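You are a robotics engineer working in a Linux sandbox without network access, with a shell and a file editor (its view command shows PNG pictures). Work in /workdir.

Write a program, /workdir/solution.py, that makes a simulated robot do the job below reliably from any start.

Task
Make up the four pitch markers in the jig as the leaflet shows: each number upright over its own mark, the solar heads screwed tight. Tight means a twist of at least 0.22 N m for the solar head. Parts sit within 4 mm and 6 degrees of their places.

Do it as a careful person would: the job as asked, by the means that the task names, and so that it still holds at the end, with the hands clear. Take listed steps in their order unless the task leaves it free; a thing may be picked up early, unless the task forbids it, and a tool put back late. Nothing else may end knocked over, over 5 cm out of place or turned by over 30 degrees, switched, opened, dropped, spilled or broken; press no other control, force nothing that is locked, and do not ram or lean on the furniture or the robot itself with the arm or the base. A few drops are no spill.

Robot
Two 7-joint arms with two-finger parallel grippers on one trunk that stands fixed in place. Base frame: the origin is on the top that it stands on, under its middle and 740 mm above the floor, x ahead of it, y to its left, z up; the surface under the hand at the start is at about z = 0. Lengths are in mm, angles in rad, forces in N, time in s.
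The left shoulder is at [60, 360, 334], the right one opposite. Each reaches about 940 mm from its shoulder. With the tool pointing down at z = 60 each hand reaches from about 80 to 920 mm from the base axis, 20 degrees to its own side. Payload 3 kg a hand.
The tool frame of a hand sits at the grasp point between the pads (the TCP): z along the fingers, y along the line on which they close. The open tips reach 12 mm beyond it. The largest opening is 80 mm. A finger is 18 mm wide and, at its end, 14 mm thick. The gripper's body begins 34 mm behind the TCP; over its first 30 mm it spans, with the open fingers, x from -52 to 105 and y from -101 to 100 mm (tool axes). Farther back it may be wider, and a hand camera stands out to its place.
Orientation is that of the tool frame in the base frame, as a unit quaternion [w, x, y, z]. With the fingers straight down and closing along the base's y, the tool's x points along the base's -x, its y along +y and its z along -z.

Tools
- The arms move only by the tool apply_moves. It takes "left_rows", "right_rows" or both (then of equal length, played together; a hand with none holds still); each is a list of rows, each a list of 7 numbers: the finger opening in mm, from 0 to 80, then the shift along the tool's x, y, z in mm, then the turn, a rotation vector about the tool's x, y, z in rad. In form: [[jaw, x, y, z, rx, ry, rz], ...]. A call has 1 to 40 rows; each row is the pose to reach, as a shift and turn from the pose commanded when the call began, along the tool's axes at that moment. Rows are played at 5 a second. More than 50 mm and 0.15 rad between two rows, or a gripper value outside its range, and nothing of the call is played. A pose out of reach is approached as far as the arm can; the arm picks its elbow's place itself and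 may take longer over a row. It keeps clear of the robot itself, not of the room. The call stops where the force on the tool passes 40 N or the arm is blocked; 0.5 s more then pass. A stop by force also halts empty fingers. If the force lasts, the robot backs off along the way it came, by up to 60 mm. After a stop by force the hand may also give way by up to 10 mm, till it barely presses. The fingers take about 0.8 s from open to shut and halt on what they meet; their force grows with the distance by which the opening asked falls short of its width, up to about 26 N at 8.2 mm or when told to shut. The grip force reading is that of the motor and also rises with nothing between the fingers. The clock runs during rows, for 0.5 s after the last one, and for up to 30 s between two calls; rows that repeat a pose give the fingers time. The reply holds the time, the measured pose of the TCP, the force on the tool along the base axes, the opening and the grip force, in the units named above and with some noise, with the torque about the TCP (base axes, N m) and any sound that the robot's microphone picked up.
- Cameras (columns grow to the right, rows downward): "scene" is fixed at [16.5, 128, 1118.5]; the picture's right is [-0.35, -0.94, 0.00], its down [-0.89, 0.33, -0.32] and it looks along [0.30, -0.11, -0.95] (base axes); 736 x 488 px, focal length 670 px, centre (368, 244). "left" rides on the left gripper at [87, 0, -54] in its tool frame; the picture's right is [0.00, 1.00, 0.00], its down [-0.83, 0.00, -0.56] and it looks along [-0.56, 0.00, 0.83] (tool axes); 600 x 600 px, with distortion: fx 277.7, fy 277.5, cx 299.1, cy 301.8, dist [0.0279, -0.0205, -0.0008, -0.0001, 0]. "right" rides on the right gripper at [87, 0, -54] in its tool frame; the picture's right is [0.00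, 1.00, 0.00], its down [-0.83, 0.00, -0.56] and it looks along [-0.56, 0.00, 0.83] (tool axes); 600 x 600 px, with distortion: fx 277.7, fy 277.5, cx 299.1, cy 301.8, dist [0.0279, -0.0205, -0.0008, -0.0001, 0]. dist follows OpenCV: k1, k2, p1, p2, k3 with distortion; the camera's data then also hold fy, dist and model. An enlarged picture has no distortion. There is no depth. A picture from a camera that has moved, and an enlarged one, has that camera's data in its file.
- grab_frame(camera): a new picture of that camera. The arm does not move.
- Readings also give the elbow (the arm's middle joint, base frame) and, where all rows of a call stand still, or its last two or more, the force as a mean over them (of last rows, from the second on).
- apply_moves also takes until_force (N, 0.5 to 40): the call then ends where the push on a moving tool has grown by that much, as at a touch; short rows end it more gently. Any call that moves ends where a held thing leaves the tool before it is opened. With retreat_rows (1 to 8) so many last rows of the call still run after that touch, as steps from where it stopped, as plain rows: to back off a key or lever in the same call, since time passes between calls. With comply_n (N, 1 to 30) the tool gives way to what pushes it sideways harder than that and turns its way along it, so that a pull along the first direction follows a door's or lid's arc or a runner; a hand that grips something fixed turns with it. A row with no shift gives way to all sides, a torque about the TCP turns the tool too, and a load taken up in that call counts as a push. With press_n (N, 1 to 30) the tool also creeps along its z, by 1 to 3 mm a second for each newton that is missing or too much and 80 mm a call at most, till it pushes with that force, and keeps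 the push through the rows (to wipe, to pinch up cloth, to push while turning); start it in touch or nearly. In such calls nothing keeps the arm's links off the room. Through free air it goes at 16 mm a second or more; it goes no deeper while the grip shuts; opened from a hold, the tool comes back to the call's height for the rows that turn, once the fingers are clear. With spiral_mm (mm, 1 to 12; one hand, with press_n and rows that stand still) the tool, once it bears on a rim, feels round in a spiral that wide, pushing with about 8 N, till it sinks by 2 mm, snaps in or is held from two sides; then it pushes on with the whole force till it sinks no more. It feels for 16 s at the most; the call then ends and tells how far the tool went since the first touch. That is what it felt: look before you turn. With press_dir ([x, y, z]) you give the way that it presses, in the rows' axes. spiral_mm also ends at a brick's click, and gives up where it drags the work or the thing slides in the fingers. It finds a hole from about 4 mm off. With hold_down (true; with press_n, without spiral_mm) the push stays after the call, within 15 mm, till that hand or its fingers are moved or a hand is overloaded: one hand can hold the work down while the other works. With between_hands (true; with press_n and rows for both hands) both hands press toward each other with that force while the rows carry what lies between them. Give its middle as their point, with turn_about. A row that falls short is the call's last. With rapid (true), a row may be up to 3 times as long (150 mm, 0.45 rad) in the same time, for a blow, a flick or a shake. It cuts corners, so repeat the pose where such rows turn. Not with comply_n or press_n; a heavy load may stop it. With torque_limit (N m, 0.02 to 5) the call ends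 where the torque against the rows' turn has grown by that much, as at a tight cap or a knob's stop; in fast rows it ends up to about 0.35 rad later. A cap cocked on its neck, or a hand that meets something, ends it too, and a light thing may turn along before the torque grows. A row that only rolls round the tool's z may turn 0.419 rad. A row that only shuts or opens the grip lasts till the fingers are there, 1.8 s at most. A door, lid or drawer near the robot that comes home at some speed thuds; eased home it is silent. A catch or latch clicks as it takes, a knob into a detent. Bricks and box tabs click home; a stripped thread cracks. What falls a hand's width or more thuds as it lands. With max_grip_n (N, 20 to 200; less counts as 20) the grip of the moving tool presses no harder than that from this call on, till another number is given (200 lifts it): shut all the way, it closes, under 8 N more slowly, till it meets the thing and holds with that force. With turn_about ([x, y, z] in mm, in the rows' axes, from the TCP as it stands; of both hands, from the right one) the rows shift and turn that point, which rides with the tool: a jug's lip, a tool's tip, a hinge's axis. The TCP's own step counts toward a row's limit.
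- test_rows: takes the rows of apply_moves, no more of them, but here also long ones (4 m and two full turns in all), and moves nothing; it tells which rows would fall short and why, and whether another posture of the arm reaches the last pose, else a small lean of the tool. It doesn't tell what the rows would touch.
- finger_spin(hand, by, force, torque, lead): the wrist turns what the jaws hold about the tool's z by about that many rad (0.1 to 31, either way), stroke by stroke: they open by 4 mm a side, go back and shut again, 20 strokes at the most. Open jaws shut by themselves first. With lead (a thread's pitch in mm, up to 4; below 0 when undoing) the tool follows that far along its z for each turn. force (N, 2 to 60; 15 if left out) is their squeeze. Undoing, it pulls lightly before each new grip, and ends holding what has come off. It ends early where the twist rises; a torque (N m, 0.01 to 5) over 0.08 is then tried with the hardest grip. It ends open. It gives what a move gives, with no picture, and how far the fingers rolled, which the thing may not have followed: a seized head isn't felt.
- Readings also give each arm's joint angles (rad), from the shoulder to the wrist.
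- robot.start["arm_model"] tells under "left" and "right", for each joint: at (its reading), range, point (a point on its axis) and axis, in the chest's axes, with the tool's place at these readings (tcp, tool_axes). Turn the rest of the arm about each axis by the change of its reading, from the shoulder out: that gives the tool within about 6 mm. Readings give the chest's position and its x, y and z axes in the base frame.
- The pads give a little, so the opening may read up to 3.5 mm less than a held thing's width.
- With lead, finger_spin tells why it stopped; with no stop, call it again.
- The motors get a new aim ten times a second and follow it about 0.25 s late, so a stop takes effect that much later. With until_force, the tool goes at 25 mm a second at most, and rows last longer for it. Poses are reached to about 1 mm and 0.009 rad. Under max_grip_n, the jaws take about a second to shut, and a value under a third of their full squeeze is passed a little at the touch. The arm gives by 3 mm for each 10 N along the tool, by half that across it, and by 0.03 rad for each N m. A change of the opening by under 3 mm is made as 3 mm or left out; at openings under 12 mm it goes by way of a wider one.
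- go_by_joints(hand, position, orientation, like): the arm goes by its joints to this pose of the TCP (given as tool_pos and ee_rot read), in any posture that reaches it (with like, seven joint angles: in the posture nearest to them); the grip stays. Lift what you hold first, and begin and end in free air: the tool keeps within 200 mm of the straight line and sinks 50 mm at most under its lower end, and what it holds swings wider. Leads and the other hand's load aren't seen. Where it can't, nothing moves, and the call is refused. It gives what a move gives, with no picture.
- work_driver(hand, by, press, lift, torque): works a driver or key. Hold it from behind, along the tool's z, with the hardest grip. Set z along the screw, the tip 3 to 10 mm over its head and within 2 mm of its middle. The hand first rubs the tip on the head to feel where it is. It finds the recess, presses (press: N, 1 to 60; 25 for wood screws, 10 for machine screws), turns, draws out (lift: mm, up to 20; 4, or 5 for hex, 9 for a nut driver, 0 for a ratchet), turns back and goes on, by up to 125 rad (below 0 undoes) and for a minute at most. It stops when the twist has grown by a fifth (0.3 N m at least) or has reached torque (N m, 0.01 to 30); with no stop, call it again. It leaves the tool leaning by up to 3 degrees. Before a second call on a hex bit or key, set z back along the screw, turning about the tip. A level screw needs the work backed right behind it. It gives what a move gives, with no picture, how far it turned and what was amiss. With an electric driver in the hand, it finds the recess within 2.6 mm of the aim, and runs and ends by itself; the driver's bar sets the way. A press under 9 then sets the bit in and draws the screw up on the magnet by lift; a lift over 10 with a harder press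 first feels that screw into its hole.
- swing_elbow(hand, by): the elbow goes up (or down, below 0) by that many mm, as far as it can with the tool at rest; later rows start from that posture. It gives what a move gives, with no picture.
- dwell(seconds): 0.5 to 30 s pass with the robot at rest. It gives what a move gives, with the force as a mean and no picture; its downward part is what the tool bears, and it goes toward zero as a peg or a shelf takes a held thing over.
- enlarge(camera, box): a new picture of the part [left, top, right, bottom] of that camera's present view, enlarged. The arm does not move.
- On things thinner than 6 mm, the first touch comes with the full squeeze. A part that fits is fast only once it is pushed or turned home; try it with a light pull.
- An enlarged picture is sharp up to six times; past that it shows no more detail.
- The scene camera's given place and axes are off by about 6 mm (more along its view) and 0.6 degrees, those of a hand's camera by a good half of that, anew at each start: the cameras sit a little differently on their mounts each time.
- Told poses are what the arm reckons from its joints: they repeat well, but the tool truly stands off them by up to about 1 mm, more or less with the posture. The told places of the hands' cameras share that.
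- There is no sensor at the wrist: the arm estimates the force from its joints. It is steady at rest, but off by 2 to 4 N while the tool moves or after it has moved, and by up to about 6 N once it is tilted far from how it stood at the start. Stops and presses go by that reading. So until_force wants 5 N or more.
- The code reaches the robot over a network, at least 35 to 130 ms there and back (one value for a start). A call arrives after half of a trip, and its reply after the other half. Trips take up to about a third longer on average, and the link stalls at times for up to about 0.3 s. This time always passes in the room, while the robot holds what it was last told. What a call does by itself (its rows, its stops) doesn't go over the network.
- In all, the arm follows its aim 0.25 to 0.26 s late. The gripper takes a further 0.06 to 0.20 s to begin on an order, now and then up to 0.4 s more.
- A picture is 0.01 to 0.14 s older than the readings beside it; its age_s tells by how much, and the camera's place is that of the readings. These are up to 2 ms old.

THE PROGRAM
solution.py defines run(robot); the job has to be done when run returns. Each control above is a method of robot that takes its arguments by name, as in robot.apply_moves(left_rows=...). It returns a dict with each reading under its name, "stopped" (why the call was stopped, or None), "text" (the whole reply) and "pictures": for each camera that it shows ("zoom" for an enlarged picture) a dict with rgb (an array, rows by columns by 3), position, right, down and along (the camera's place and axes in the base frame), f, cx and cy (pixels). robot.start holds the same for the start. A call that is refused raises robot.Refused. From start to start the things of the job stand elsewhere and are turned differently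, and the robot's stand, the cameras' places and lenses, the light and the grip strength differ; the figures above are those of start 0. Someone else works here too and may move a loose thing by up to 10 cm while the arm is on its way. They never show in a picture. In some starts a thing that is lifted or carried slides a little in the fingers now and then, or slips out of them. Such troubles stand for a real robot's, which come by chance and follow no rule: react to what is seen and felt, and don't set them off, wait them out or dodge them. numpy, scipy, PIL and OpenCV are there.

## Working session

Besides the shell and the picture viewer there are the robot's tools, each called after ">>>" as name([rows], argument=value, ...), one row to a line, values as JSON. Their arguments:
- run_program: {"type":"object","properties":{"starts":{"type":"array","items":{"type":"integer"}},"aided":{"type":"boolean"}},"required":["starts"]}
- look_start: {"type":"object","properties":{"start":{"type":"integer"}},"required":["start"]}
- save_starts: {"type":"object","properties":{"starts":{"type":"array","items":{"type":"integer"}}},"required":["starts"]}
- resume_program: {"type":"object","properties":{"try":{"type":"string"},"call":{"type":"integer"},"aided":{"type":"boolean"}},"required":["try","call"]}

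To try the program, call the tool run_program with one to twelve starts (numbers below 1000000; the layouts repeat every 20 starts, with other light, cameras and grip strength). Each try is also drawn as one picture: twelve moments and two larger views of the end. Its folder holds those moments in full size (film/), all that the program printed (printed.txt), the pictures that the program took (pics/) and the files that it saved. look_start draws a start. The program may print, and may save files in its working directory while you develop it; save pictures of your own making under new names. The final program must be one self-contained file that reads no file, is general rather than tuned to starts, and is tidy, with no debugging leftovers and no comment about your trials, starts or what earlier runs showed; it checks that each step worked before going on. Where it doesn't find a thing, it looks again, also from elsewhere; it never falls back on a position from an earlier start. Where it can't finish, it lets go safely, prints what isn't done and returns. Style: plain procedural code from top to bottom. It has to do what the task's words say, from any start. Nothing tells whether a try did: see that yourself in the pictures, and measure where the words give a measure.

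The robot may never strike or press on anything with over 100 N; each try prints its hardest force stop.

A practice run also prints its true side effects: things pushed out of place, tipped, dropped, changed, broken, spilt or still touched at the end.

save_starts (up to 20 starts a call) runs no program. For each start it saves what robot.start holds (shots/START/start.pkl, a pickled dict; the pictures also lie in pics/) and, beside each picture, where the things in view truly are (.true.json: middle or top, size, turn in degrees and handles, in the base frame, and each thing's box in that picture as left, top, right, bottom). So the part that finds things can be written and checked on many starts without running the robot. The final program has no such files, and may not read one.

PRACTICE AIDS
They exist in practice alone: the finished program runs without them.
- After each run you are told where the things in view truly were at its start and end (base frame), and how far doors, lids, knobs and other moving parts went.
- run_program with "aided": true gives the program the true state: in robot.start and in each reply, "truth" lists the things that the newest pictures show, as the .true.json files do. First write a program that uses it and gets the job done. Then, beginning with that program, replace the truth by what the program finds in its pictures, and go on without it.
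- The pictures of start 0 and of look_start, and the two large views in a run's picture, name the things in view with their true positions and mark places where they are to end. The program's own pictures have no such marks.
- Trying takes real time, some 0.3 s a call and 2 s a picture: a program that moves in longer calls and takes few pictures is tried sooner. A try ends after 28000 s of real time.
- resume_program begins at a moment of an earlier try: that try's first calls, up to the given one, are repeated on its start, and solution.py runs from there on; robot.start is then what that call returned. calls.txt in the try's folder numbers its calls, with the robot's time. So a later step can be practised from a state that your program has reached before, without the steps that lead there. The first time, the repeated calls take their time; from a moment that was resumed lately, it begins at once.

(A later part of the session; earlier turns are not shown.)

View /workdir/v/a.png

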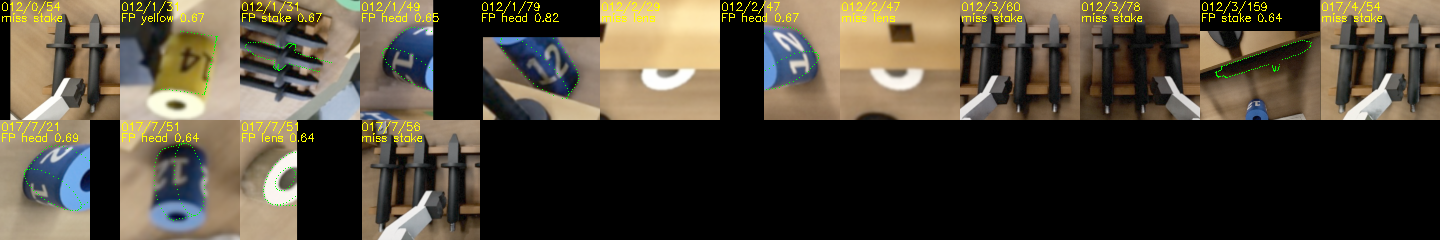

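```bash
cd /workdir && ls && cat build.sh && cat src/1_base.py src/2_pictures.py
```

```text
__pycache__
ba0.py
build.sh
cal0r.npy
cam.py
ed.py
kin.py
last.sh
lib0.py
map.py
mock.py
mont.py
off.py
pics
rep.py
runs
shots
solution.py
src
start0
stats.py
t1.py
t2.py
t3.py
t4.py
t5.py
t6.py
t7.py
t8.py
t9.py
v
x1.py
cd /workdir; cat src/*.py > solution.py
[ "$1" ] && cat src/debug.txt >> solution.py
[ "$2" ] && cat $2 >> solution.py
python3 -m py_compile solution.py && wc -l solution.py
"""Makes up four pitch markers in their jig: stakes, number sleeves, lenses, solar heads.

Lengths are in mm. A pose is a 4 x 4 matrix in the base frame. A part's z axis is its axis of
symmetry and points up once the part is in its marker.
"""
from itertools import permutations, product
from types import SimpleNamespace as Record

import cv2
import numpy as np
from scipy.ndimage import gaussian_filter1d
from scipy.optimize import least_squares
from scipy.spatial.transform import Rotation

HANDS = ("left", "right")
SIDE = {"left": 1, "right": -1}
OTHER = {"left": "right", "right": "left"}
X, Y, Z = np.eye(3)

NUMBER = {"green": "11", "blue": "12", "red": "13", "yellow": "14"}
RADIUS = {"stake": 8, "lens": 19.8, "head": 27, **dict.fromkeys(NUMBER, 21.8)}
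HALF = {"stake": 71, "lens": 14, "head": 9, **dict.fromkeys(NUMBER, 25)}
SEAT = {"stake": 23, "lens": 69, "head": 92, **dict.fromkeys(NUMBER, 30)}  # middle over the jig's top
STAKE = ((2, -71, -64), (7, -64, -23), (19, -23, -18), (8, -18, 60), (4, 60, 71))  # radius, from, to
BORE = 8.7
PANEL = 18.5
HOLES = (135, 45, -45, -135)
JIG_TOP = 50
CRADLE_HEIGHT = 28
LEAN = Rotation.from_euler("y", 27, degrees=True).as_matrix()  # of the leaflet
LEVERS = np.array([700, 700, 500, 600, 300, 300, 130])  # mm that the hand moves for each rad of a joint

world = Record()


class Setback(Exception):
    """A step that didn't work and may be tried again."""


def title(name):
    return f"sleeve {NUMBER[name]}" if name in NUMBER else name


# ---------------------------------------------------------------- geometry

def spin(axis, degrees):
    return cv2.Rodrigues(np.radians(degrees) * np.asarray(axis, float))[0]


def make_pose(position=(0, 0, 0), axes=np.eye(3)):
    pose = np.eye(4)
    pose[:3, :3], pose[:3, 3] = axes, position
    return pose


def tool_pose(position, yaw=0, tilt=0):
    """Fingers down, then tilted so that the camera's side rises, then turned about the vertical."""
    return make_pose(position, spin(Z, yaw) @ spin(Y, 180 + tilt))


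def shifted(pose, shift):
    return make_pose(pose[:3, 3] + shift, pose[:3, :3])


def nudged(pose, twist, frame):
    """The pose after a shift and a turn along and about the axes of another frame."""
    return frame @ make_pose(twist[:3], cv2.Rodrigues(twist[3:])[0]) @ np.linalg.inv(frame) @ pose


def to_base(pose, points):
    return np.asarray(points) @ pose[:3, :3].T + pose[:3, 3]


def to_local(pose, points):
    return (np.asarray(points) - pose[:3, 3]) @ pose[:3, :3]


def length(vectors):
    return np.linalg.norm(vectors, axis=-1)


def heading(vector):
    return np.degrees(np.arctan2(vector[1], vector[0]))


def wrapped(degrees, period=360):
    return (degrees + period / 2) % period - period / 2


def corners(*ranges):
    return np.array(list(product(*ranges)), float)


# ---------------------------------------------------------------- pictures

def make_view(picture, hand, tool, opening):
    """A picture with its camera's calibrated pose, and a mask of what the gripper leaves free."""
    axes = Rotation.from_matrix(np.transpose([picture[k] for k in ("right", "down", "along")]))
    told = make_pose(picture["position"], axes.as_matrix())
    rgb = cv2.GaussianBlur(np.asarray(picture["rgb"], np.float32), (0, 0), 0.8)
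    view = Record(hand=hand, rgb=rgb, log=np.log(rgb + 12), told=told,
                  pose=nudged(told, world.mount[hand], told),
                  focal=np.array([picture["f"], picture.get("fy", picture["f"])]),
                  middle=np.array([picture["cx"], picture["cy"]]),
                  dist=picture.get("dist", np.zeros(5)), free=np.ones(rgb.shape[:2], np.float32))
    boxes = [corners((-20, 20), (-100, 100), (-50, -32))]
    for side in (-1, 1):
        pad = corners((-10, 10), side * (opening / 2 + np.array([-1, 15])), (-9, 13))
        root = corners((-12, 12), side * (opening / 2 + np.array([7, 28])), (-38, -22))
        boxes.append(np.vstack([pad, root]))
    for box in boxes:
        rays = to_local(view.pose, to_base(tool, box))
        pixels = rays[:, :2] / rays[:, 2:] * view.focal + view.middle
        cv2.fillConvexPoly(view.free, cv2.convexHull(pixels.astype(np.int32)), 0)
    return view


def project(view, points, pose=None):
    """Pixels of points in the base frame; far outside the picture for those behind the camera."""
    rays = to_local(view.pose if pose is None else pose, points)
    depth = np.maximum(rays[..., 2], 1)
    x, y = rays[..., 0] / depth, rays[..., 1] / depth
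    k1, k2, p1, p2, k3 = view.dist
    r = np.minimum(x * x + y * y, 2.6)
    gain = 1 + r * (k1 + r * (k2 + r * k3)) + np.clip(2 * (p1 * y + p2 * x), -0.05, 0.05)
    return np.stack([x * gain + p2 * r, y * gain + p1 * r], -1) * view.focal + view.middle


def sample(image, pixels):
    """The image's values at a two-dimensional array of pixels; zero outside it."""
    return cv2.remap(image, np.clip(pixels, -99, 9999).astype(np.float32), None, cv2.INTER_LINEAR)


def pixels_per_mm(view, point):
    return view.focal[0] / max(to_local(view.pose, point)[2], 30)


def table_grid(height):
    """Points 2 mm apart on a level plane over the whole table, indexed by x, then y."""
    x, y = np.meshgrid(np.arange(-100, 860, 2.0), np.arange(-900, 900, 2.0), indexing="ij")
    return np.stack([x, y, np.full_like(x, height)], -1)


def ramp(values, zero, one):
    return np.clip((values - zero) / (one - zero), 0, 1).astype(np.float32)


def match_turned(image, step, size, angles, pattern):
    """Best response, and its angle, of a plan view to a pattern turned by each of the angles.

    pattern(along, across) gives two masks: where the image should be high, and where low.
    """
    span = np.arange(-(size // step), size // step + 1) * step
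    offsets = corners(span, span, (0,)).reshape(len(span), len(span), 3)
    responses = []
    for angle in angles:
        high, low = pattern(*(offsets @ spin(Z, angle)).transpose(2, 0, 1)[:2])
        responses.append(cv2.filter2D(image, -1, high / high.sum() - low / low.sum()))
    return np.max(responses, 0), np.array(angles)[np.argmax(responses, 0)]


def peaks(response, least, apart, count):
    found = np.argwhere((response >= cv2.dilate(response, np.ones((apart, apart)))) & (response > least))
    return sorted(map(tuple, found), key=lambda index: -response[index])[:count]


def colour_cast(view):
    """The log colour of a grey thing in this camera, judged from the wooden table."""
    red, blue = view.log[..., 0] - view.log[..., 1], view.log[..., 2] - view.log[..., 1]
    wood = (red > 0.08) & (red < 0.6) & (blue < -0.1) & (blue > -0.8) & (view.free > 0)
    return np.array([np.median(red[wood]) - 0.34, 0, np.median(blue[wood]) + 0.28], np.float32)


def likeness(view):
    """For each name of a part, and for paper, how well each pixel's colour suits it, from 0 to 1."""
    if not hasattr(view, "likeness"):
        log = view.log - world.cast[view.hand]
        red, blue = log[..., 0] - log[..., 1], log[..., 2] - log[..., 1]
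        hue, strength = np.degrees(np.arctan2(blue, red)), np.hypot(red, blue)

        def tinted(middle, width, least):
            return ramp(abs(wrapped(hue - middle)), width + 8, width) * ramp(strength, least, least + 0.12)

        wood = tinted(-42, 14, 0.2) * view.free
        level = log[..., 1]
        usual = (level * wood).sum() / (wood.sum() + 1)
        size = (int(view.focal[0] / 5),) * 2
        over_wood = level - (cv2.blur(level * wood, size) + 0.01 * usual) / (cv2.blur(wood, size) + 0.01)
        grey = ramp(strength, 0.38, 0.24)
        dull = np.maximum(grey, ramp(view.rgb.max(2), 16, 8))
        view.likeness = {
            "green": tinted(-122, 32, 0.15), "blue": tinted(122, 20, 0.15), "red": tinted(0, 17, 0.3),
            "yellow": tinted(-78, 14, 0.2), "lens": grey * ramp(over_wood, -0.6, -0.1),
            "stake": dull * ramp(over_wood, 0.9, 0.4), "head": np.maximum(dull, tinted(105, 30, 0.1)),
            "panel": tinted(105, 25, 0.2), "wood": wood, "grey": grey, "paper": grey * ramp(level - usual, -0.4, 0)}
    return view.likeness


def edge_normals(view, points, along, inward):
    """Pixels of edge points, their unit normals toward the inner side, and their lengths in pixels."""
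    pixels = project(view, points)
    step = project(view, points + along) - pixels
    normals = step[:, ::-1] * (-1, 1) / (length(step)[:, None] + 1e-9)
    normals *= np.sign(((project(view, points + inward) - pixels) * normals).sum(1))[:, None]
    return pixels, normals, length(step)


def find_edges(view, pixels, normals, reach, rising):
    """Offsets along the normals to the clearest edges, and a trust in each.

    Where rising is set, only an edge that is brighter on the inner side counts.
    """
    offsets = np.arange(-reach - 2, reach + 2.01, 0.25)
    lines = pixels[:, None] + offsets[:, None] * normals[:, None]
    slope = 4 * gaussian_filter1d(np.sqrt(sample(view.rgb, lines) + 12), 3, axis=1, order=1)
    slope = np.where(np.reshape(rising, (-1, 1)), slope.sum(2) / 1.7, length(slope))
    best = (slope * (1 - 0.6 * (offsets / (reach + 2)) ** 2)).argmax(1)
    trust = ramp(slope[np.arange(len(best)), best], 0.08, 0.4) * (sample(view.free, lines).min(1) > 0.99)
    return offsets[best], trust
```

```bash
cd /workdir && cat src/3_parts.py src/4_room.py
```

```text
# ---------------------------------------------------------------- seeing the parts

def edge_rows(points, along, inward, weight=1, rising=0):
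    rows = np.zeros((len(points), 11))
    rows[:, :3], rows[:, 3:6], rows[:, 6:9], rows[:, 9], rows[:, 10] = points, along, inward, weight, rising
    return rows


def line_edges(start, end, inward, weight=1, rising=0):
    count = int(length(end - start) / 3) + 1
    step = (end - start) / count
    return edge_rows(start + (np.arange(count)[:, None] + 0.5) * step, step, inward, weight, rising)


def cylinder_edges(eye, radius, low, high, bore=0):
    """The edges of a cylinder about the z axis that show from the eye."""
    angles = np.linspace(0, 2 * np.pi, 48, endpoint=False)
    out = np.stack([np.cos(angles), np.sin(angles), 0 * angles], 1)
    along = np.cross(Z, out) * angles[1]
    facing = out @ eye > radius
    rows = []
    for z, sign in ((low, -1), (high, 1)):
        if (eye[2] - z) * sign > 0:
            rows.append(edge_rows(out * radius + z * Z, along * radius, -out, np.where(facing, 0.2, 1)))
            if bore and abs(eye[2] - z) > 0.3 * length(eye):
                rows.append(edge_rows(out[::2] * bore + z * Z, along[::2] * 2 * bore, out[::2], 1, 1))
        else:
            rows.append(edge_rows(out * radius + z * Z, along * radius, -sign * Z)[facing])
    if length(eye[:2]) > 1.05 * radius:
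        for sign in (-1, 1):
            side = spin(Z, heading(eye) + sign * np.degrees(np.arccos(radius / length(eye[:2]))))[:, 0]
            rows.append(line_edges(side * radius + low * Z, side * radius + high * Z, -side))
    return np.vstack(rows)


def stake_edges(eye):
    """Post, stud, collar and the square, pointed spike."""
    across = np.cross(Z, eye) / length(eye[:2])
    post, stud, collar = (cylinder_edges(eye, *size) for size in ((8, -12, 59), (4, 62, 71), (19, -23, -18)))
    stud[:, 9] *= 0.3
    rows = [post[(post[:, 2] > -12) & (abs(post[:, :3] @ across) > 4.5)], stud[stud[:, 2] > 62],
            collar[abs(collar[:, :3] @ across) > 11]]
    square = corners((-1, 1), (-1, 1), (0,))
    order = np.argsort(square @ across / (length(eye[:2]) - 7 * square[:, :2] @ eye[:2] / length(eye[:2])))
    for corner, inward in ((square[order[0]], across), (square[order[-1]], -across)):
        rows.append(line_edges(7 * corner - 29 * Z, 7 * corner - 55.5 * Z, inward))
        rows.append(line_edges(7 * corner - 55.5 * Z, 2 * corner - 71 * Z, inward))
    rows.append(line_edges(-2 * across - 71 * Z, 2 * across - 71 * Z, Z))
    return np.vstack(rows)


def panel_edges():
    """The outer edge of the white frame round a head's solar panel."""
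    sides = [spin(Z, angle).T for angle in (0, 90, 180, 270)]
    return np.vstack([line_edges(PANEL * (x - 0.9 * y) + 9 * Z, PANEL * (x + 0.9 * y) + 9 * Z, -x, 1, 1)
                      for x, y, _ in sides])


def outline(view, name, pose, panel=False):
    """The edges that a part in this pose shows: their rows, pixels, normals and weights, and the share in sight."""
    eye = to_local(pose, view.pose[:3, 3])
    if name == "stake":
        rows = stake_edges(eye)
    else:
        rows = cylinder_edges(eye, RADIUS[name], -HALF[name], HALF[name], 0 if name == "head" else BORE)
    if panel:
        rows = np.vstack([rows, panel_edges()])
    points, axes = to_base(pose, rows[:, :3]), pose[:3, :3].T
    pixels, normals, spans = edge_normals(view, points, rows[:, 3:6] @ axes, rows[:, 6:9] @ axes)
    weights = spans * rows[:, 9] / (spans @ rows[:, 9] + 1e-9)
    weights *= (sample(view.free, pixels[None])[0] > 0.99) & ~behind_jig(view.pose[:3, 3], points)
    return rows, pixels, normals, weights


def behind_jig(eye, points):
    rays = (eye - points) / length(eye - points)[:, None]
    steps = to_local(world.jig, points + np.arange(4, 90, 4)[:, None, None] * rays)
    return (abs(steps + 25 * Z) < (30, 180, 24)).all(2).any(0)


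def search_pose(view, name, poses, reach, colour=None):
    """Slides each pose's outline over the picture, by up to reach; the best score and its pose."""
    like, wood = likeness(view)[colour or name], likeness(view)["wood"]
    best = (0, poses[0])
    for pose in poses:
        rows, pixels, normals, weights = outline(view, name, pose)
        steps = np.arange(-(reach // 2), reach // 2 + 1) * 2
        shifts = corners(steps, steps, (0,))
        moves = (project(view, pose[:3, 3] + shifts) - project(view, pose[:3, 3]))[:, None]
        scale, places = pixels_per_mm(view, pose[:3, 3]), pixels + moves
        near, far = normals * max(1.5, 1.8 * scale), normals * max(3, 5 * scale)
        step = sample(view.log, places + near) - sample(view.log, places - near)
        bright = step.mean(2)
        contrast = np.where(rows[:, 10], 2 * bright, np.hypot(bright, 2 * length(step - bright[..., None])))
        inside = sample(like, places + far)
        outside = np.where((rows[:, 9] < 1) | (rows[:, 10] > 0), 1, sample(wood, places - far))
        merits = np.tanh(3 * np.maximum(contrast - 0.05, 0)) * (0.3 + 0.7 * inside) * (0.4 + 0.6 * outside)
        filled = inside @ weights / (weights.sum() + 1e-9)
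        scores = merits @ weights / max(weights.sum(), 0.75) * ramp(filled, 0.1, 0.5)
        if scores.max() > best[0]:
            best = (scores.max(), shifted(pose, shifts[scores.argmax()]))
    return best


def refine_pose(views, name, pose, play, frame=None, reach=3, panel=False):
    """Fits a part's edges to the pictures. play bounds the shifts and turns along the frame's axes."""
    frame = make_pose(pose[:3, 3]) if frame is None else frame
    play = np.maximum(play, 1e-6)
    twist = np.zeros(6)
    for span in (reach, reach, reach / 2 + 0.5, 1.5, 1):
        now = nudged(pose, twist, frame)
        varied = [nudged(pose, twist + step, frame) for step in 1e-4 * np.eye(6)]
        slopes, misses, trusts = [], [], []
        for view in views:
            scale = pixels_per_mm(view, now[:3, 3])
            rows, pixels, normals, weights = outline(view, name, now, panel)
            offsets, trust = find_edges(view, pixels, normals, span * scale, rows[:, 10])
            moved = np.array([project(view, to_base(other, rows[:, :3])) - pixels for other in varied])
            slopes.append((moved * normals).sum(2).T / 1e-4 / scale)
            misses.append(offsets / scale)
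            trusts.append(100 * trust * weights * min(scale, 2))
        slopes, misses, trusts = np.vstack(slopes), np.concatenate(misses), np.concatenate(trusts)
        step = np.zeros(6)
        for _ in range(5):
            weighted = slopes.T * trusts / (1 + ((misses - slopes @ step) / (span / 2.5)) ** 2)
            step = np.linalg.solve(weighted @ slopes + np.diag(play ** -2.0), weighted @ misses - twist / play ** 2)
        twist += step
    return nudged(pose, twist, frame)


def resting_poses(name, eye, spot, floor):
    """The ways in which a part may rest, with its middle on the line from the eye to the spot."""
    def at(height, axes):
        return make_pose(eye + (spot - eye) * (floor + height - eye[2]) / (spot[2] - eye[2]), axes)

    lying = [at(RADIUS[name], spin(Z, angle) @ spin(Y, 90)) for angle in range(0, 180, 12)]
    return [at(HALF[name], np.eye(3))], lying


def find_round_parts(view, name):
    grid = table_grid(1.3 * HALF[name])[::2, ::2]
    like = sample(likeness(view)[name] * view.free, project(view, grid))
    response = cv2.GaussianBlur(like, (0, 0), 3.5) - cv2.GaussianBlur(like, (0, 0), 9)
    parts = []
    for index in peaks(response * on_table(view, grid), 0.12, 7, 12):
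        standing, lying = resting_poses(name, view.pose[:3, 3], grid[index], 0)
        score, pose = search_pose(view, name, standing, 18)
        if score < 0.8:
            other, laid = search_pose(view, name, lying, 14)
            if other > max(score + 0.05, 0.6):
                score, pose = other, laid
        if score > 0.4:
            pose = refine_pose([view], name, pose, (9, 9, 0, 0, 0, 0.2))
            parts.append(Record(name=name, pose=pose, view=view, score=search_pose(view, name, [pose], 0)[0]))
    return parts


def find_stakes(view):
    grid = table_grid(CRADLE_HEIGHT)[::2, ::2]
    like = sample(likeness(view)["stake"] * view.free, project(view, grid))
    response, angles = match_turned(like, 4, 76, range(0, 180, 6), lambda along, across: (
        ramp(abs(across), 9, 5) * (abs(along) < 66), ramp(abs(abs(across) - 20), 8, 4) * (abs(along) < 66)))
    parts = []
    for index in peaks(response * on_table(view, grid), 0.35, 9, 10):
        angle = angles[index]
        poses = [make_pose(grid[index], spin(Z, angle + turn + end) @ spin(Y, 90))
                 for turn in (-3, 0, 3) for end in (0, 180)]
        score, pose = search_pose(view, "stake", poses, 18)
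        if score > 0.4:
            pose = refine_pose([view], "stake", pose, (9, 9, 0, 0, 0, 0.2))
            parts.append(Record(name="stake", pose=pose, view=view, score=search_pose(view, "stake", [pose], 0)[0]))
    return parts


def find_parts(view):
    """The loose parts that a picture shows. Of two finds that overlap in it, the better one counts."""
    found = [part for name in HALF for part in (find_stakes(view) if name == "stake" else find_round_parts(view, name))]
    parts = []
    for part in sorted(found, key=lambda part: -part.score - 0.25 * (part.name in NUMBER)):
        sight = np.linspace(view.pose[:3, 3], 1.3 * part.pose[:3, 3] - 0.3 * view.pose[:3, 3], 200)
        if part.score > 0.6 and all(distance(body, sight).min() > 0 for body in part_solids(parts + world.fitted)):
            parts.append(part)
    return parts


def on_table(view, points):
    """Which points lie over the table, are seen steeply enough, and don't show against the leaflet or the robot."""
    x, y, _ = np.moveaxis(to_local(world.jig, points), -1, 0)
    clear = np.ones_like(view.free)
    sheet = to_base(world.leaflet, corners((0,), np.linspace(-210, 210, 9), np.linspace(0, 297, 9)) @ LEAN.T)
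    cv2.fillConvexPoly(clear, cv2.convexHull(project(view, sheet).astype(np.int32)), 0)
    clear = (sample(clear, project(view, points)) > 0) | (to_local(world.leaflet, points)[..., 0] < -4)
    feet = length(np.stack([np.maximum(points[..., 0] - 60, 0), abs(points[..., 1]) - 360], -1)) < 95
    rays = view.pose[:3, 3] - points
    steep = rays[..., 2] > 0.5 * length(rays)
    return (x < 450) & (points[..., 0] > -20) & (abs(y) < 645) & clear & steep & ~feet & (length(points[..., :2]) > 70)


# ---------------------------------------------------------------- seeing the jig and the leaflet

def find_jig(views):
    """The jig's rough pose, from its row of four dark holes in light wood; None if they don't show."""
    grid = table_grid(JIG_TOP)
    frame = np.pad(np.zeros((13, 13), np.uint8), 1, constant_values=1)
    holes = np.zeros(grid.shape[:2], np.float32)
    for view in views:
        red, _, blue = cv2.split(sample(view.log - world.cast[view.hand], project(view, grid)))
        hole = ramp(cv2.erode(cv2.blur(red, (3, 3)), frame) - cv2.blur(red, (5, 5)), 0.1, 0.8)
        hole *= ramp(cv2.erode(cv2.blur(red - blue, (3, 3)), frame), 0.12, 0.25)
        holes = np.maximum(holes, cv2.GaussianBlur(cv2.dilate(hole, np.ones((5, 5))), (0, 0), 2))
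    best = (0.35, None)
    for angle in range(-30, 31):
        axes = spin(Z, angle)
        row = [np.roll(holes, np.round(axes[:2, 1] * y / 2).astype(int), (0, 1)) for y in HOLES]
        score = 0.8 * np.min(row, 0) + 0.2 * np.mean(row, 0)
        if score.max() > best[0]:
            best = (score.max(), make_pose(grid.reshape(-1, 3)[score.argmax()], axes))
    return best[1]


def jig_edges():
    rows = []
    for x, y, _ in (spin(Z, angle).T for angle in (0, 90, 180, 270)):
        rows += [line_edges(hole * Y + 7.5 * x - 6 * y, hole * Y + 7.5 * x + 6 * y, x, 1, 1) for hole in HOLES]
        rows.append(line_edges((x - 0.9 * y) * (30, 180, 0), (x + 0.9 * y) * (30, 180, 0), -x, 0.3)[::5])
    return np.vstack(rows)


def calibrate(views):
    """Fits one hand camera's mounting error and the jig's pose together; gives both and the misfit in pixels."""
    rows = jig_edges()
    holes = rows[:, 10] > 0
    play = np.array([30, 30, 0.5, 1e-3, 1e-3, 0.2, 5, 5, 8, 0.01, 0.01, 0.01])
    guess = np.zeros(12)
    for reach in (8, 4, 2, 1.5):
        jig, seen = nudged(world.jig, guess[:6], world.jig), []
        for view in views:
            view.pose = nudged(view.told, guess[6:], view.told)
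            pixels, normals, _ = edge_normals(view, to_base(jig, rows[:, :3]), rows[:, 3:6] @ jig[:3, :3].T,
                                              rows[:, 6:9] @ jig[:3, :3].T)
            if reach == 8:
                moves = corners(range(-24, 25), range(-24, 25))[:, None]
                places, depth, red = pixels[holes] + moves, 3 * normals[holes], view.log[..., 0]
                rise = np.tanh(sample(red, places + depth) - sample(red, places - depth))
                pixels = pixels + moves[rise.sum(1).argmax()]
            offsets, trust = find_edges(view, pixels, normals, reach, holes)
            seen.append((view, pixels + offsets[:, None] * normals, normals, trust * (holes if reach > 2 else rows[:, 9])))

        def misses(values):
            points = to_base(nudged(world.jig, values[:6], world.jig), rows[:, :3])
            errors = [(((project(view, points, nudged(view.told, values[6:], view.told)) - found) * normals).sum(1)
                       * trust)[trust > 0.2] for view, found, normals, trust in seen]
            return np.concatenate(errors + [0.5 * values / play])

        fit = least_squares(misses, guess, x_scale=play, loss="soft_l1", f_scale=reach / 6, max_nfev=25)
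        guess = fit.x
    for view in views:
        view.pose = nudged(view.told, guess[6:], view.told)
    return guess[6:], nudged(world.jig, guess[:6], world.jig), np.percentile(abs(fit.fun), 75)


def plan_view(views, colour, grid):
    """The mean likeness to a colour at each point of a grid, over the pictures that show it."""
    total, count = 0, 1e-3
    for view in views:
        pixels = project(view, grid)
        total = total + sample(likeness(view)[colour] * view.free, pixels)
        count = count + sample(view.free, pixels)
    return total / count


def find_leaflet(views):
    """The pose of the middle of the leaflet's foot; None if it doesn't show."""
    grid = table_grid(0)[::2, ::2]
    response, angles = match_turned(plan_view(views, "paper", grid), 4, 250, range(-16, 17), lambda x, y: (
        ramp(abs(x - 10), 12, 8) * (abs(y) < 210), ramp(abs(x + 10), 12, 8) * (abs(y) < 210)))
    x, y, _ = np.moveaxis(to_local(world.jig, grid), -1, 0)
    for index in peaks(response * (x > 60) * (x < 400) * (abs(y) < 400), 0.4, 9, 1):
        return make_pose(grid[index], spin(Z, angles[index]))
    return None


def read_marks(views):
    """The colours of the marks on the jig's front, hole by hole."""
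    fronts = [view for view in views if to_local(world.jig, view.pose[:3, 3])[0] < -90]
    patches = to_base(world.jig, [corners((-30,), range(y - 24, y + 25, 3), range(-38, -11, 3)) for y in HOLES])
    share = {colour: plan_view(fronts, colour, patches).mean(1) for colour in NUMBER}
    return max(permutations(NUMBER), key=lambda order: sum(share[colour][k] for k, colour in enumerate(order)))
```

```bash
cd /workdir && cat src/5_arm.py src/6_move.py
```

```text
# ---------------------------------------------------------------- reach and clearance

def arm_frames(hand, angles):
    """The tool's pose at these joint angles, and a point on and the direction of each joint's axis."""
    model = world.robot.start["arm_model"][hand]
    moved, points, axes = make_pose(world.reading["chest position"]), [], []
    for axis, point, change in zip(np.array(model["axis"]), model["point"], np.subtract(angles, model["at"])):
        points.append(to_base(moved, point))
        axes.append(moved[:3, :3] @ axis)
        turn = cv2.Rodrigues(axis * change)[0]
        moved = moved @ make_pose(point - turn @ point, turn)
    return moved @ make_pose(model["tcp"], np.transpose(model["tool_axes"])), np.array(points), np.array(axes)


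def shoulder(hand):
    return np.add(world.reading["chest position"], world.robot.start["arm_model"][hand]["point"][0])


def solve_arm(hand, pose, near=None):
    """Joint angles, elbow up, that reach a pose with some range to spare; None if there are none."""
    low, high = np.transpose(world.robot.start["arm_model"][hand]["range"]) + [[0.05], [-0.05]]
    low[1], low[3] = -0.9, 0.75  # neither leaning far back nor stretched straight
    if near is None:
        bearing = heading(to_base(pose, -150 * Z) - shoulder(hand))
        roll = wrapped(SIDE[hand] * (heading(pose[:3, 1]) - 90 - bearing) + 45) - 45
        near = np.radians([-SIDE[hand] * bearing, 0, 0, 125, 0, 55, roll])
    angles, free = np.array(near, float), [0, 1, 3, 4, 5, 6]
    for _ in range(30):
        reached, points, axes = arm_frames(hand, angles)
        miss = np.r_[(pose - reached)[:3, 3] / 300, cv2.Rodrigues(pose[:3, :3] @ reached[:3, :3].T)[0][:, 0]]
        if abs(miss).max() < 2e-3:
            return angles
        slopes = np.r_[np.cross(axes, reached[:3, 3] - points).T / 300, axes.T][:, free]
        step = np.linalg.solve(slopes.T @ slopes + 1e-3 * np.eye(6), slopes.T @ miss)
        angles[free] += step * min(1, 0.4 / (abs(step).max() + 1e-9))
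        angles = np.clip(angles, low, high)
    return None


def box_skin(*ranges):
    """Points about 7 mm apart on the faces of a box."""
    points = corners(*(np.linspace(low, high, 2 * int(abs(high - low) / 14 + 0.7) + 1) for low, high in ranges))
    return points[np.isclose(points[:, :, None], ranges).any((1, 2))]


PALM = np.vstack([box_skin((-20, 20), (-101, 101), (-62, -34)), box_skin((-28, 28), (-96, 96), (-100, -62))[::2],
                  box_skin((-55, -31), (-16, 16), (-87, -45)), box_skin((75, 110), (-16, 16), (-88, -48)),
                  box_skin((28, 90), (-14, 14), (-112, -92))])
FINGER = np.vstack([box_skin((-9, 9), (0, 14), (-14, 12)), box_skin((-11, 11), (6, 27), (-34, -20))])


def arm_balls(hand, angles):
    """Balls, as rows of middle and radius, that cover the arm from the shoulder to the gripper."""
    pose, points, axes = arm_frames(hand, angles)
    links = ((points[1], points[2], 66), (points[3], points[4], 72), (points[4] - 70 * axes[5], points[4] + 70 * axes[5], 56),
             (to_base(pose, -140 * Z), to_base(pose, -250 * Z), 52))
    return np.vstack([np.linspace((*start, radius), (*end, radius), 8) for start, end, radius in links])


def solid(pose, *half, padded=False):
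    """A box with three half sizes, or a cylinder with a radius and half a height. A padded one may be grazed."""
    return Record(pose=pose, half=half, padded=padded)


def distance(body, points):
    local = abs(to_local(body.pose, points))
    if len(body.half) == 2:
        local = np.stack([length(local[..., :2]), local[..., 2]], -1)
    return length(np.maximum(local - body.half, 0)) + np.minimum((local - body.half).max(-1), 0)


def profile(name):
    """A part as cylinders: radius, low end and high end."""
    return STAKE if name == "stake" else [(RADIUS[name], -HALF[name], HALF[name])]


def part_solids(parts):
    return [solid(part.pose @ make_pose((low + high) / 2 * Z), radius, (high - low) / 2)
            for part in parts for radius, low, high in profile(part.name)]


def part_points(name):
    ring = np.array([spin(Z, angle)[:, 0] for angle in range(0, 360, 30)])
    return np.vstack([radius * ring + z * Z for radius, *ends in profile(name) for z in np.linspace(*ends, 4)])


def fixtures():
    """The table, the robot's own feet and camera pole, and, once found, the jig, the walls and the leaflet."""
    found = [solid(make_pose(-500 * Z), 2000, 2000, 500), solid(make_pose((20, 0, 55)), 58, 30, 60),
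             solid(make_pose(), 56, 20), solid(make_pose((-72, 0, 430), spin(Y, -12)), 40, 400)]
    found += [solid(make_pose(shoulder(hand) * (1, 1, 0)), 103, 400, padded=True) for hand in HANDS]
    if world.jig is not None:
        blocks = ((-25 * Z, 30, 180, 25), (-50 * Z, 12, 202, 8), (935 * X, 500, 2000, 2000), (-1300 * Y, 2000, 500, 2000))
        found += [solid(world.jig @ make_pose(middle), *half) for middle, *half in blocks]
    if world.leaflet is not None:
        found.append(solid(world.leaflet @ make_pose(axes=LEAN) @ make_pose(150 * Z), 10, 218, 160))
    return found


def parked(hand):
    return tool_pose(shoulder(hand) + (390, 110 * SIDE[hand], 420), 20 * SIDE[hand], -55)


def obstacles(hand, without=None):
    """All that a hand has to keep off while the other one is parked, the table first."""
    other = OTHER[hand]
    balls = arm_balls(other, solve_arm(other, parked(other)))[::2]
    arm = [solid(make_pose(ball[:3]), ball[3] + 10, ball[3]) for ball in balls]
    arm += [solid(parked(other) @ make_pose((25, 0, -50)), 100, 115, 75),
            solid(make_pose(shoulder(other), parked(other)[:3, :3] @ spin(X, 90)), 80, 135, padded=True)]
    return fixtures() + arm + part_solids(part for part in world.loose + world.fitted if part is not without)


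def clearances(hand, way, opening, bodies, load=None):
    """For each body, how near the forearm, the hand and its load come to it on a way; 40 stands for far."""
    finger = FINGER + opening / 2 * Y
    points = np.vstack([PALM, finger, finger * (1, -1, 1)] + ([to_base(load.hold, part_points(load.name))] if load else []))
    poses = [arm_frames(hand, angles)[0] for angles in way]
    balls = np.vstack([arm_balls(hand, angles)[7:] for angles in way])
    middles, skins = (np.array([to_base(pose, local) for pose in poses]) for local in (-40 * Z, points))
    found = []
    for body in bodies:
        least = min((distance(body, balls[:, :3]) - balls[:, 3]).min(),
                    distance(body, skins[distance(body, middles) < 170]).min(initial=40))
        found.append(40 if body.padded and least > 0 else least)
    return np.array(found)


def between(start, end, count):
    """So many poses along the straight way from one pose to another, the last one included."""
    turn = cv2.Rodrigues(start[:3, :3].T @ end[:3, :3])[0]
    return [make_pose(start[:3, 3] + share * (end - start)[:3, 3], start[:3, :3] @ cv2.Rodrigues(turn * share)[0])
            for share in np.arange(1, count + 1) / count]


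def gap(start, end):
    """How far apart two poses are, in mm and in degrees."""
    return length((end - start)[:3, 3]), np.degrees(np.linalg.norm(cv2.Rodrigues(start[:3, :3].T @ end[:3, :3])[0]))


def follow(hand, poses, near=None, partly=False):
    """Joint angles in small steps along the straight way through the poses.

    Where the arm can't follow to the end there are none, unless a part of the way will do.
    """
    steps, way = poses[:1], []
    for start, end in zip(poses, poses[1:]):
        steps += between(start, end, int(max(np.divide(gap(start, end), (24, 10)))) + 1)
    for pose in steps:
        near = solve_arm(hand, pose, near)
        if near is None:
            return way if partly else []
        way.append(near)
    return way


def awkwardness(hand, way, room):
    """A cost for a way that comes close to things or takes joints near their ends."""
    low, high = np.transpose(world.robot.start["arm_model"][hand]["range"])
    return 4 * np.exp(-room / 6).sum() + (((2 * np.array(way) - low - high) / (high - low)) ** 6).max(0).sum()


# ---------------------------------------------------------------- moving

def tool(hand):
    axes = Rotation.from_quat(np.roll(world.reading[hand + "_ee_rot"], -1)).as_matrix()
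    return make_pose(world.reading[hand + "_tool_pos"], axes)


def joint_angles(hand):
    return np.array(world.reading[hand + "_joint angles"])


def width(hand):
    return world.reading[hand + "_gripper_width"]


def act(control, **arguments):
    """Works one of the robot's controls and keeps its readings; gives the reason if it was stopped."""
    try:
        reply = control(**arguments)
    except world.robot.Refused as refusal:
        raise Setback(f"a move was refused: {refusal}") from None
    world.reading.update(reply)
    for hand, load in world.load.items():
        if load and width(hand) < 6:
            world.load[hand] = None
            world.lost = tool(hand)[:3, 3] * (1, 1, 0)
            raise Setback(f"the {title(load.name)} slipped out of the fingers")
    return reply["stopped"]


def glide(hand, goal, step=30, **options):
    """Moves the tool straight to a pose, by step mm a row."""
    start = tool(hand)
    count = int(max(np.divide(gap(start, goal), (step, 7)))) + 1
    rows = [[world.jaw[hand], *pose[:3, 3], *cv2.Rodrigues(pose[:3, :3])[0][:, 0]]
            for pose in between(np.eye(4), np.linalg.inv(start) @ goal, min(count, 39))]
    return act(world.robot.apply_moves, **{hand + "_rows": np.array(rows + rows[-1:]).tolist()}, **options)


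def arrive(hand, goal, step=30, **options):
    """A straight move that has to end at its goal."""
    stopped = glide(hand, goal, step, **options)
    if max(gap(tool(hand), goal)) > 3:
        raise Setback(f"the {hand} hand fell short: {stopped or 'out of reach'}")


def settle(hand, goal):
    for _ in range(3):
        if max(gap(tool(hand), goal)) > 0.8:
            arrive(hand, between(tool(hand), goal, 4)[2])


def set_jaw(hand, opening):
    world.jaw[hand] = opening
    act(world.robot.apply_moves, **{hand + "_rows": [[float(opening), 0, 0, 0, 0, 0, 0]] * 2})


def raised(pose, height, slant=0):
    """The pose lifted to a height; with a slant, also drawn toward the open space in front of the robot."""
    inward = ((420, 0, 0) - pose[:3, 3]) * (1, 1, 0)
    return shifted(pose, max(height - pose[2, 3], 0) * (Z + slant * inward / max(length(inward), 200)))


def find_route(hand, goal):
    """A free way to a pose, as joint angles: the hand rises to the first, swings to the last and goes down."""
    bodies, start, now = obstacles(hand), tool(hand), joint_angles(hand)

    def room(way):
        return clearances(hand, way, width(hand), bodies, world.load[hand])

    home = solve_arm(hand, tool_pose(shoulder(hand) + (360, -60 * SIDE[hand], 90)))
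    best = (2, None)
    for slant, detour, height in product((0, 0.8), ([], [home]), (0, 140, 200, 260, 340, 420)):
        rise = [now] + follow(hand, [start, raised(start, height, slant)], now, partly=True)[1:]
        fall = follow(hand, [goal, raised(goal, height, slant)], partly=True)
        if fall and all(((room(way) > 3) | (room(way[:1]) < 4)).all() for way in (rise, fall)):
            stops = [rise[-1], *detour, fall[-1]]
            swing = np.vstack([np.linspace(first, second, int((abs(second - first) @ LEVERS) / 40) + 2)
                               for first, second in zip(stops, stops[1:])])
            best = max(best, (room(swing).min(), stops), key=lambda option: option[0])
            if best[0] > 18:
                break
    if not best[1]:
        raise Setback(f"the {hand} arm has no free way")
    return best[1]


def go_to(hand, goal):
    first, *stops = find_route(hand, goal)
    lift = (arm_frames(hand, first)[0] - tool(hand))[:3, 3]
    if length(lift) > 8:
        glide(hand, shifted(tool(hand), lift))
    for stop in stops:
        now = joint_angles(hand)
        for angles in np.linspace(now, stop, int(max(abs(stop - now) * LEVERS) / 600) + 2)[1:]:
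            pose = arm_frames(hand, angles)[0]
            turn = np.roll(Rotation.from_matrix(pose[:3, :3]).as_quat(), 1)
            stopped = act(world.robot.go_by_joints, hand=hand, position=pose[:3, 3].tolist(),
                          orientation=turn.tolist(), like=angles.tolist())
            if stopped:
                raise Setback(f"the {hand} arm was stopped: {stopped}")
    if gap(tool(hand), goal)[0] > 3:
        arrive(hand, goal)


def park(hand):
    if gap(tool(hand), parked(hand))[0] > 20:
        go_to(hand, parked(hand))


def travel(hand, goal):
    """Takes a hand to a pose by a free way, with the other arm out of it."""
    park(OTHER[hand])
    go_to(hand, goal)


def look(hand):
    """A picture from the hand's camera, taken again if it comes out dark."""
    for _ in range(3):
        act(world.robot.dwell, seconds=0.5)
        picture = world.robot.grab_frame(camera=hand)["pictures"][hand]
        if np.mean(picture["rgb"]) > 40:
            break
    return make_view(picture, hand, tool(hand), width(hand))
```

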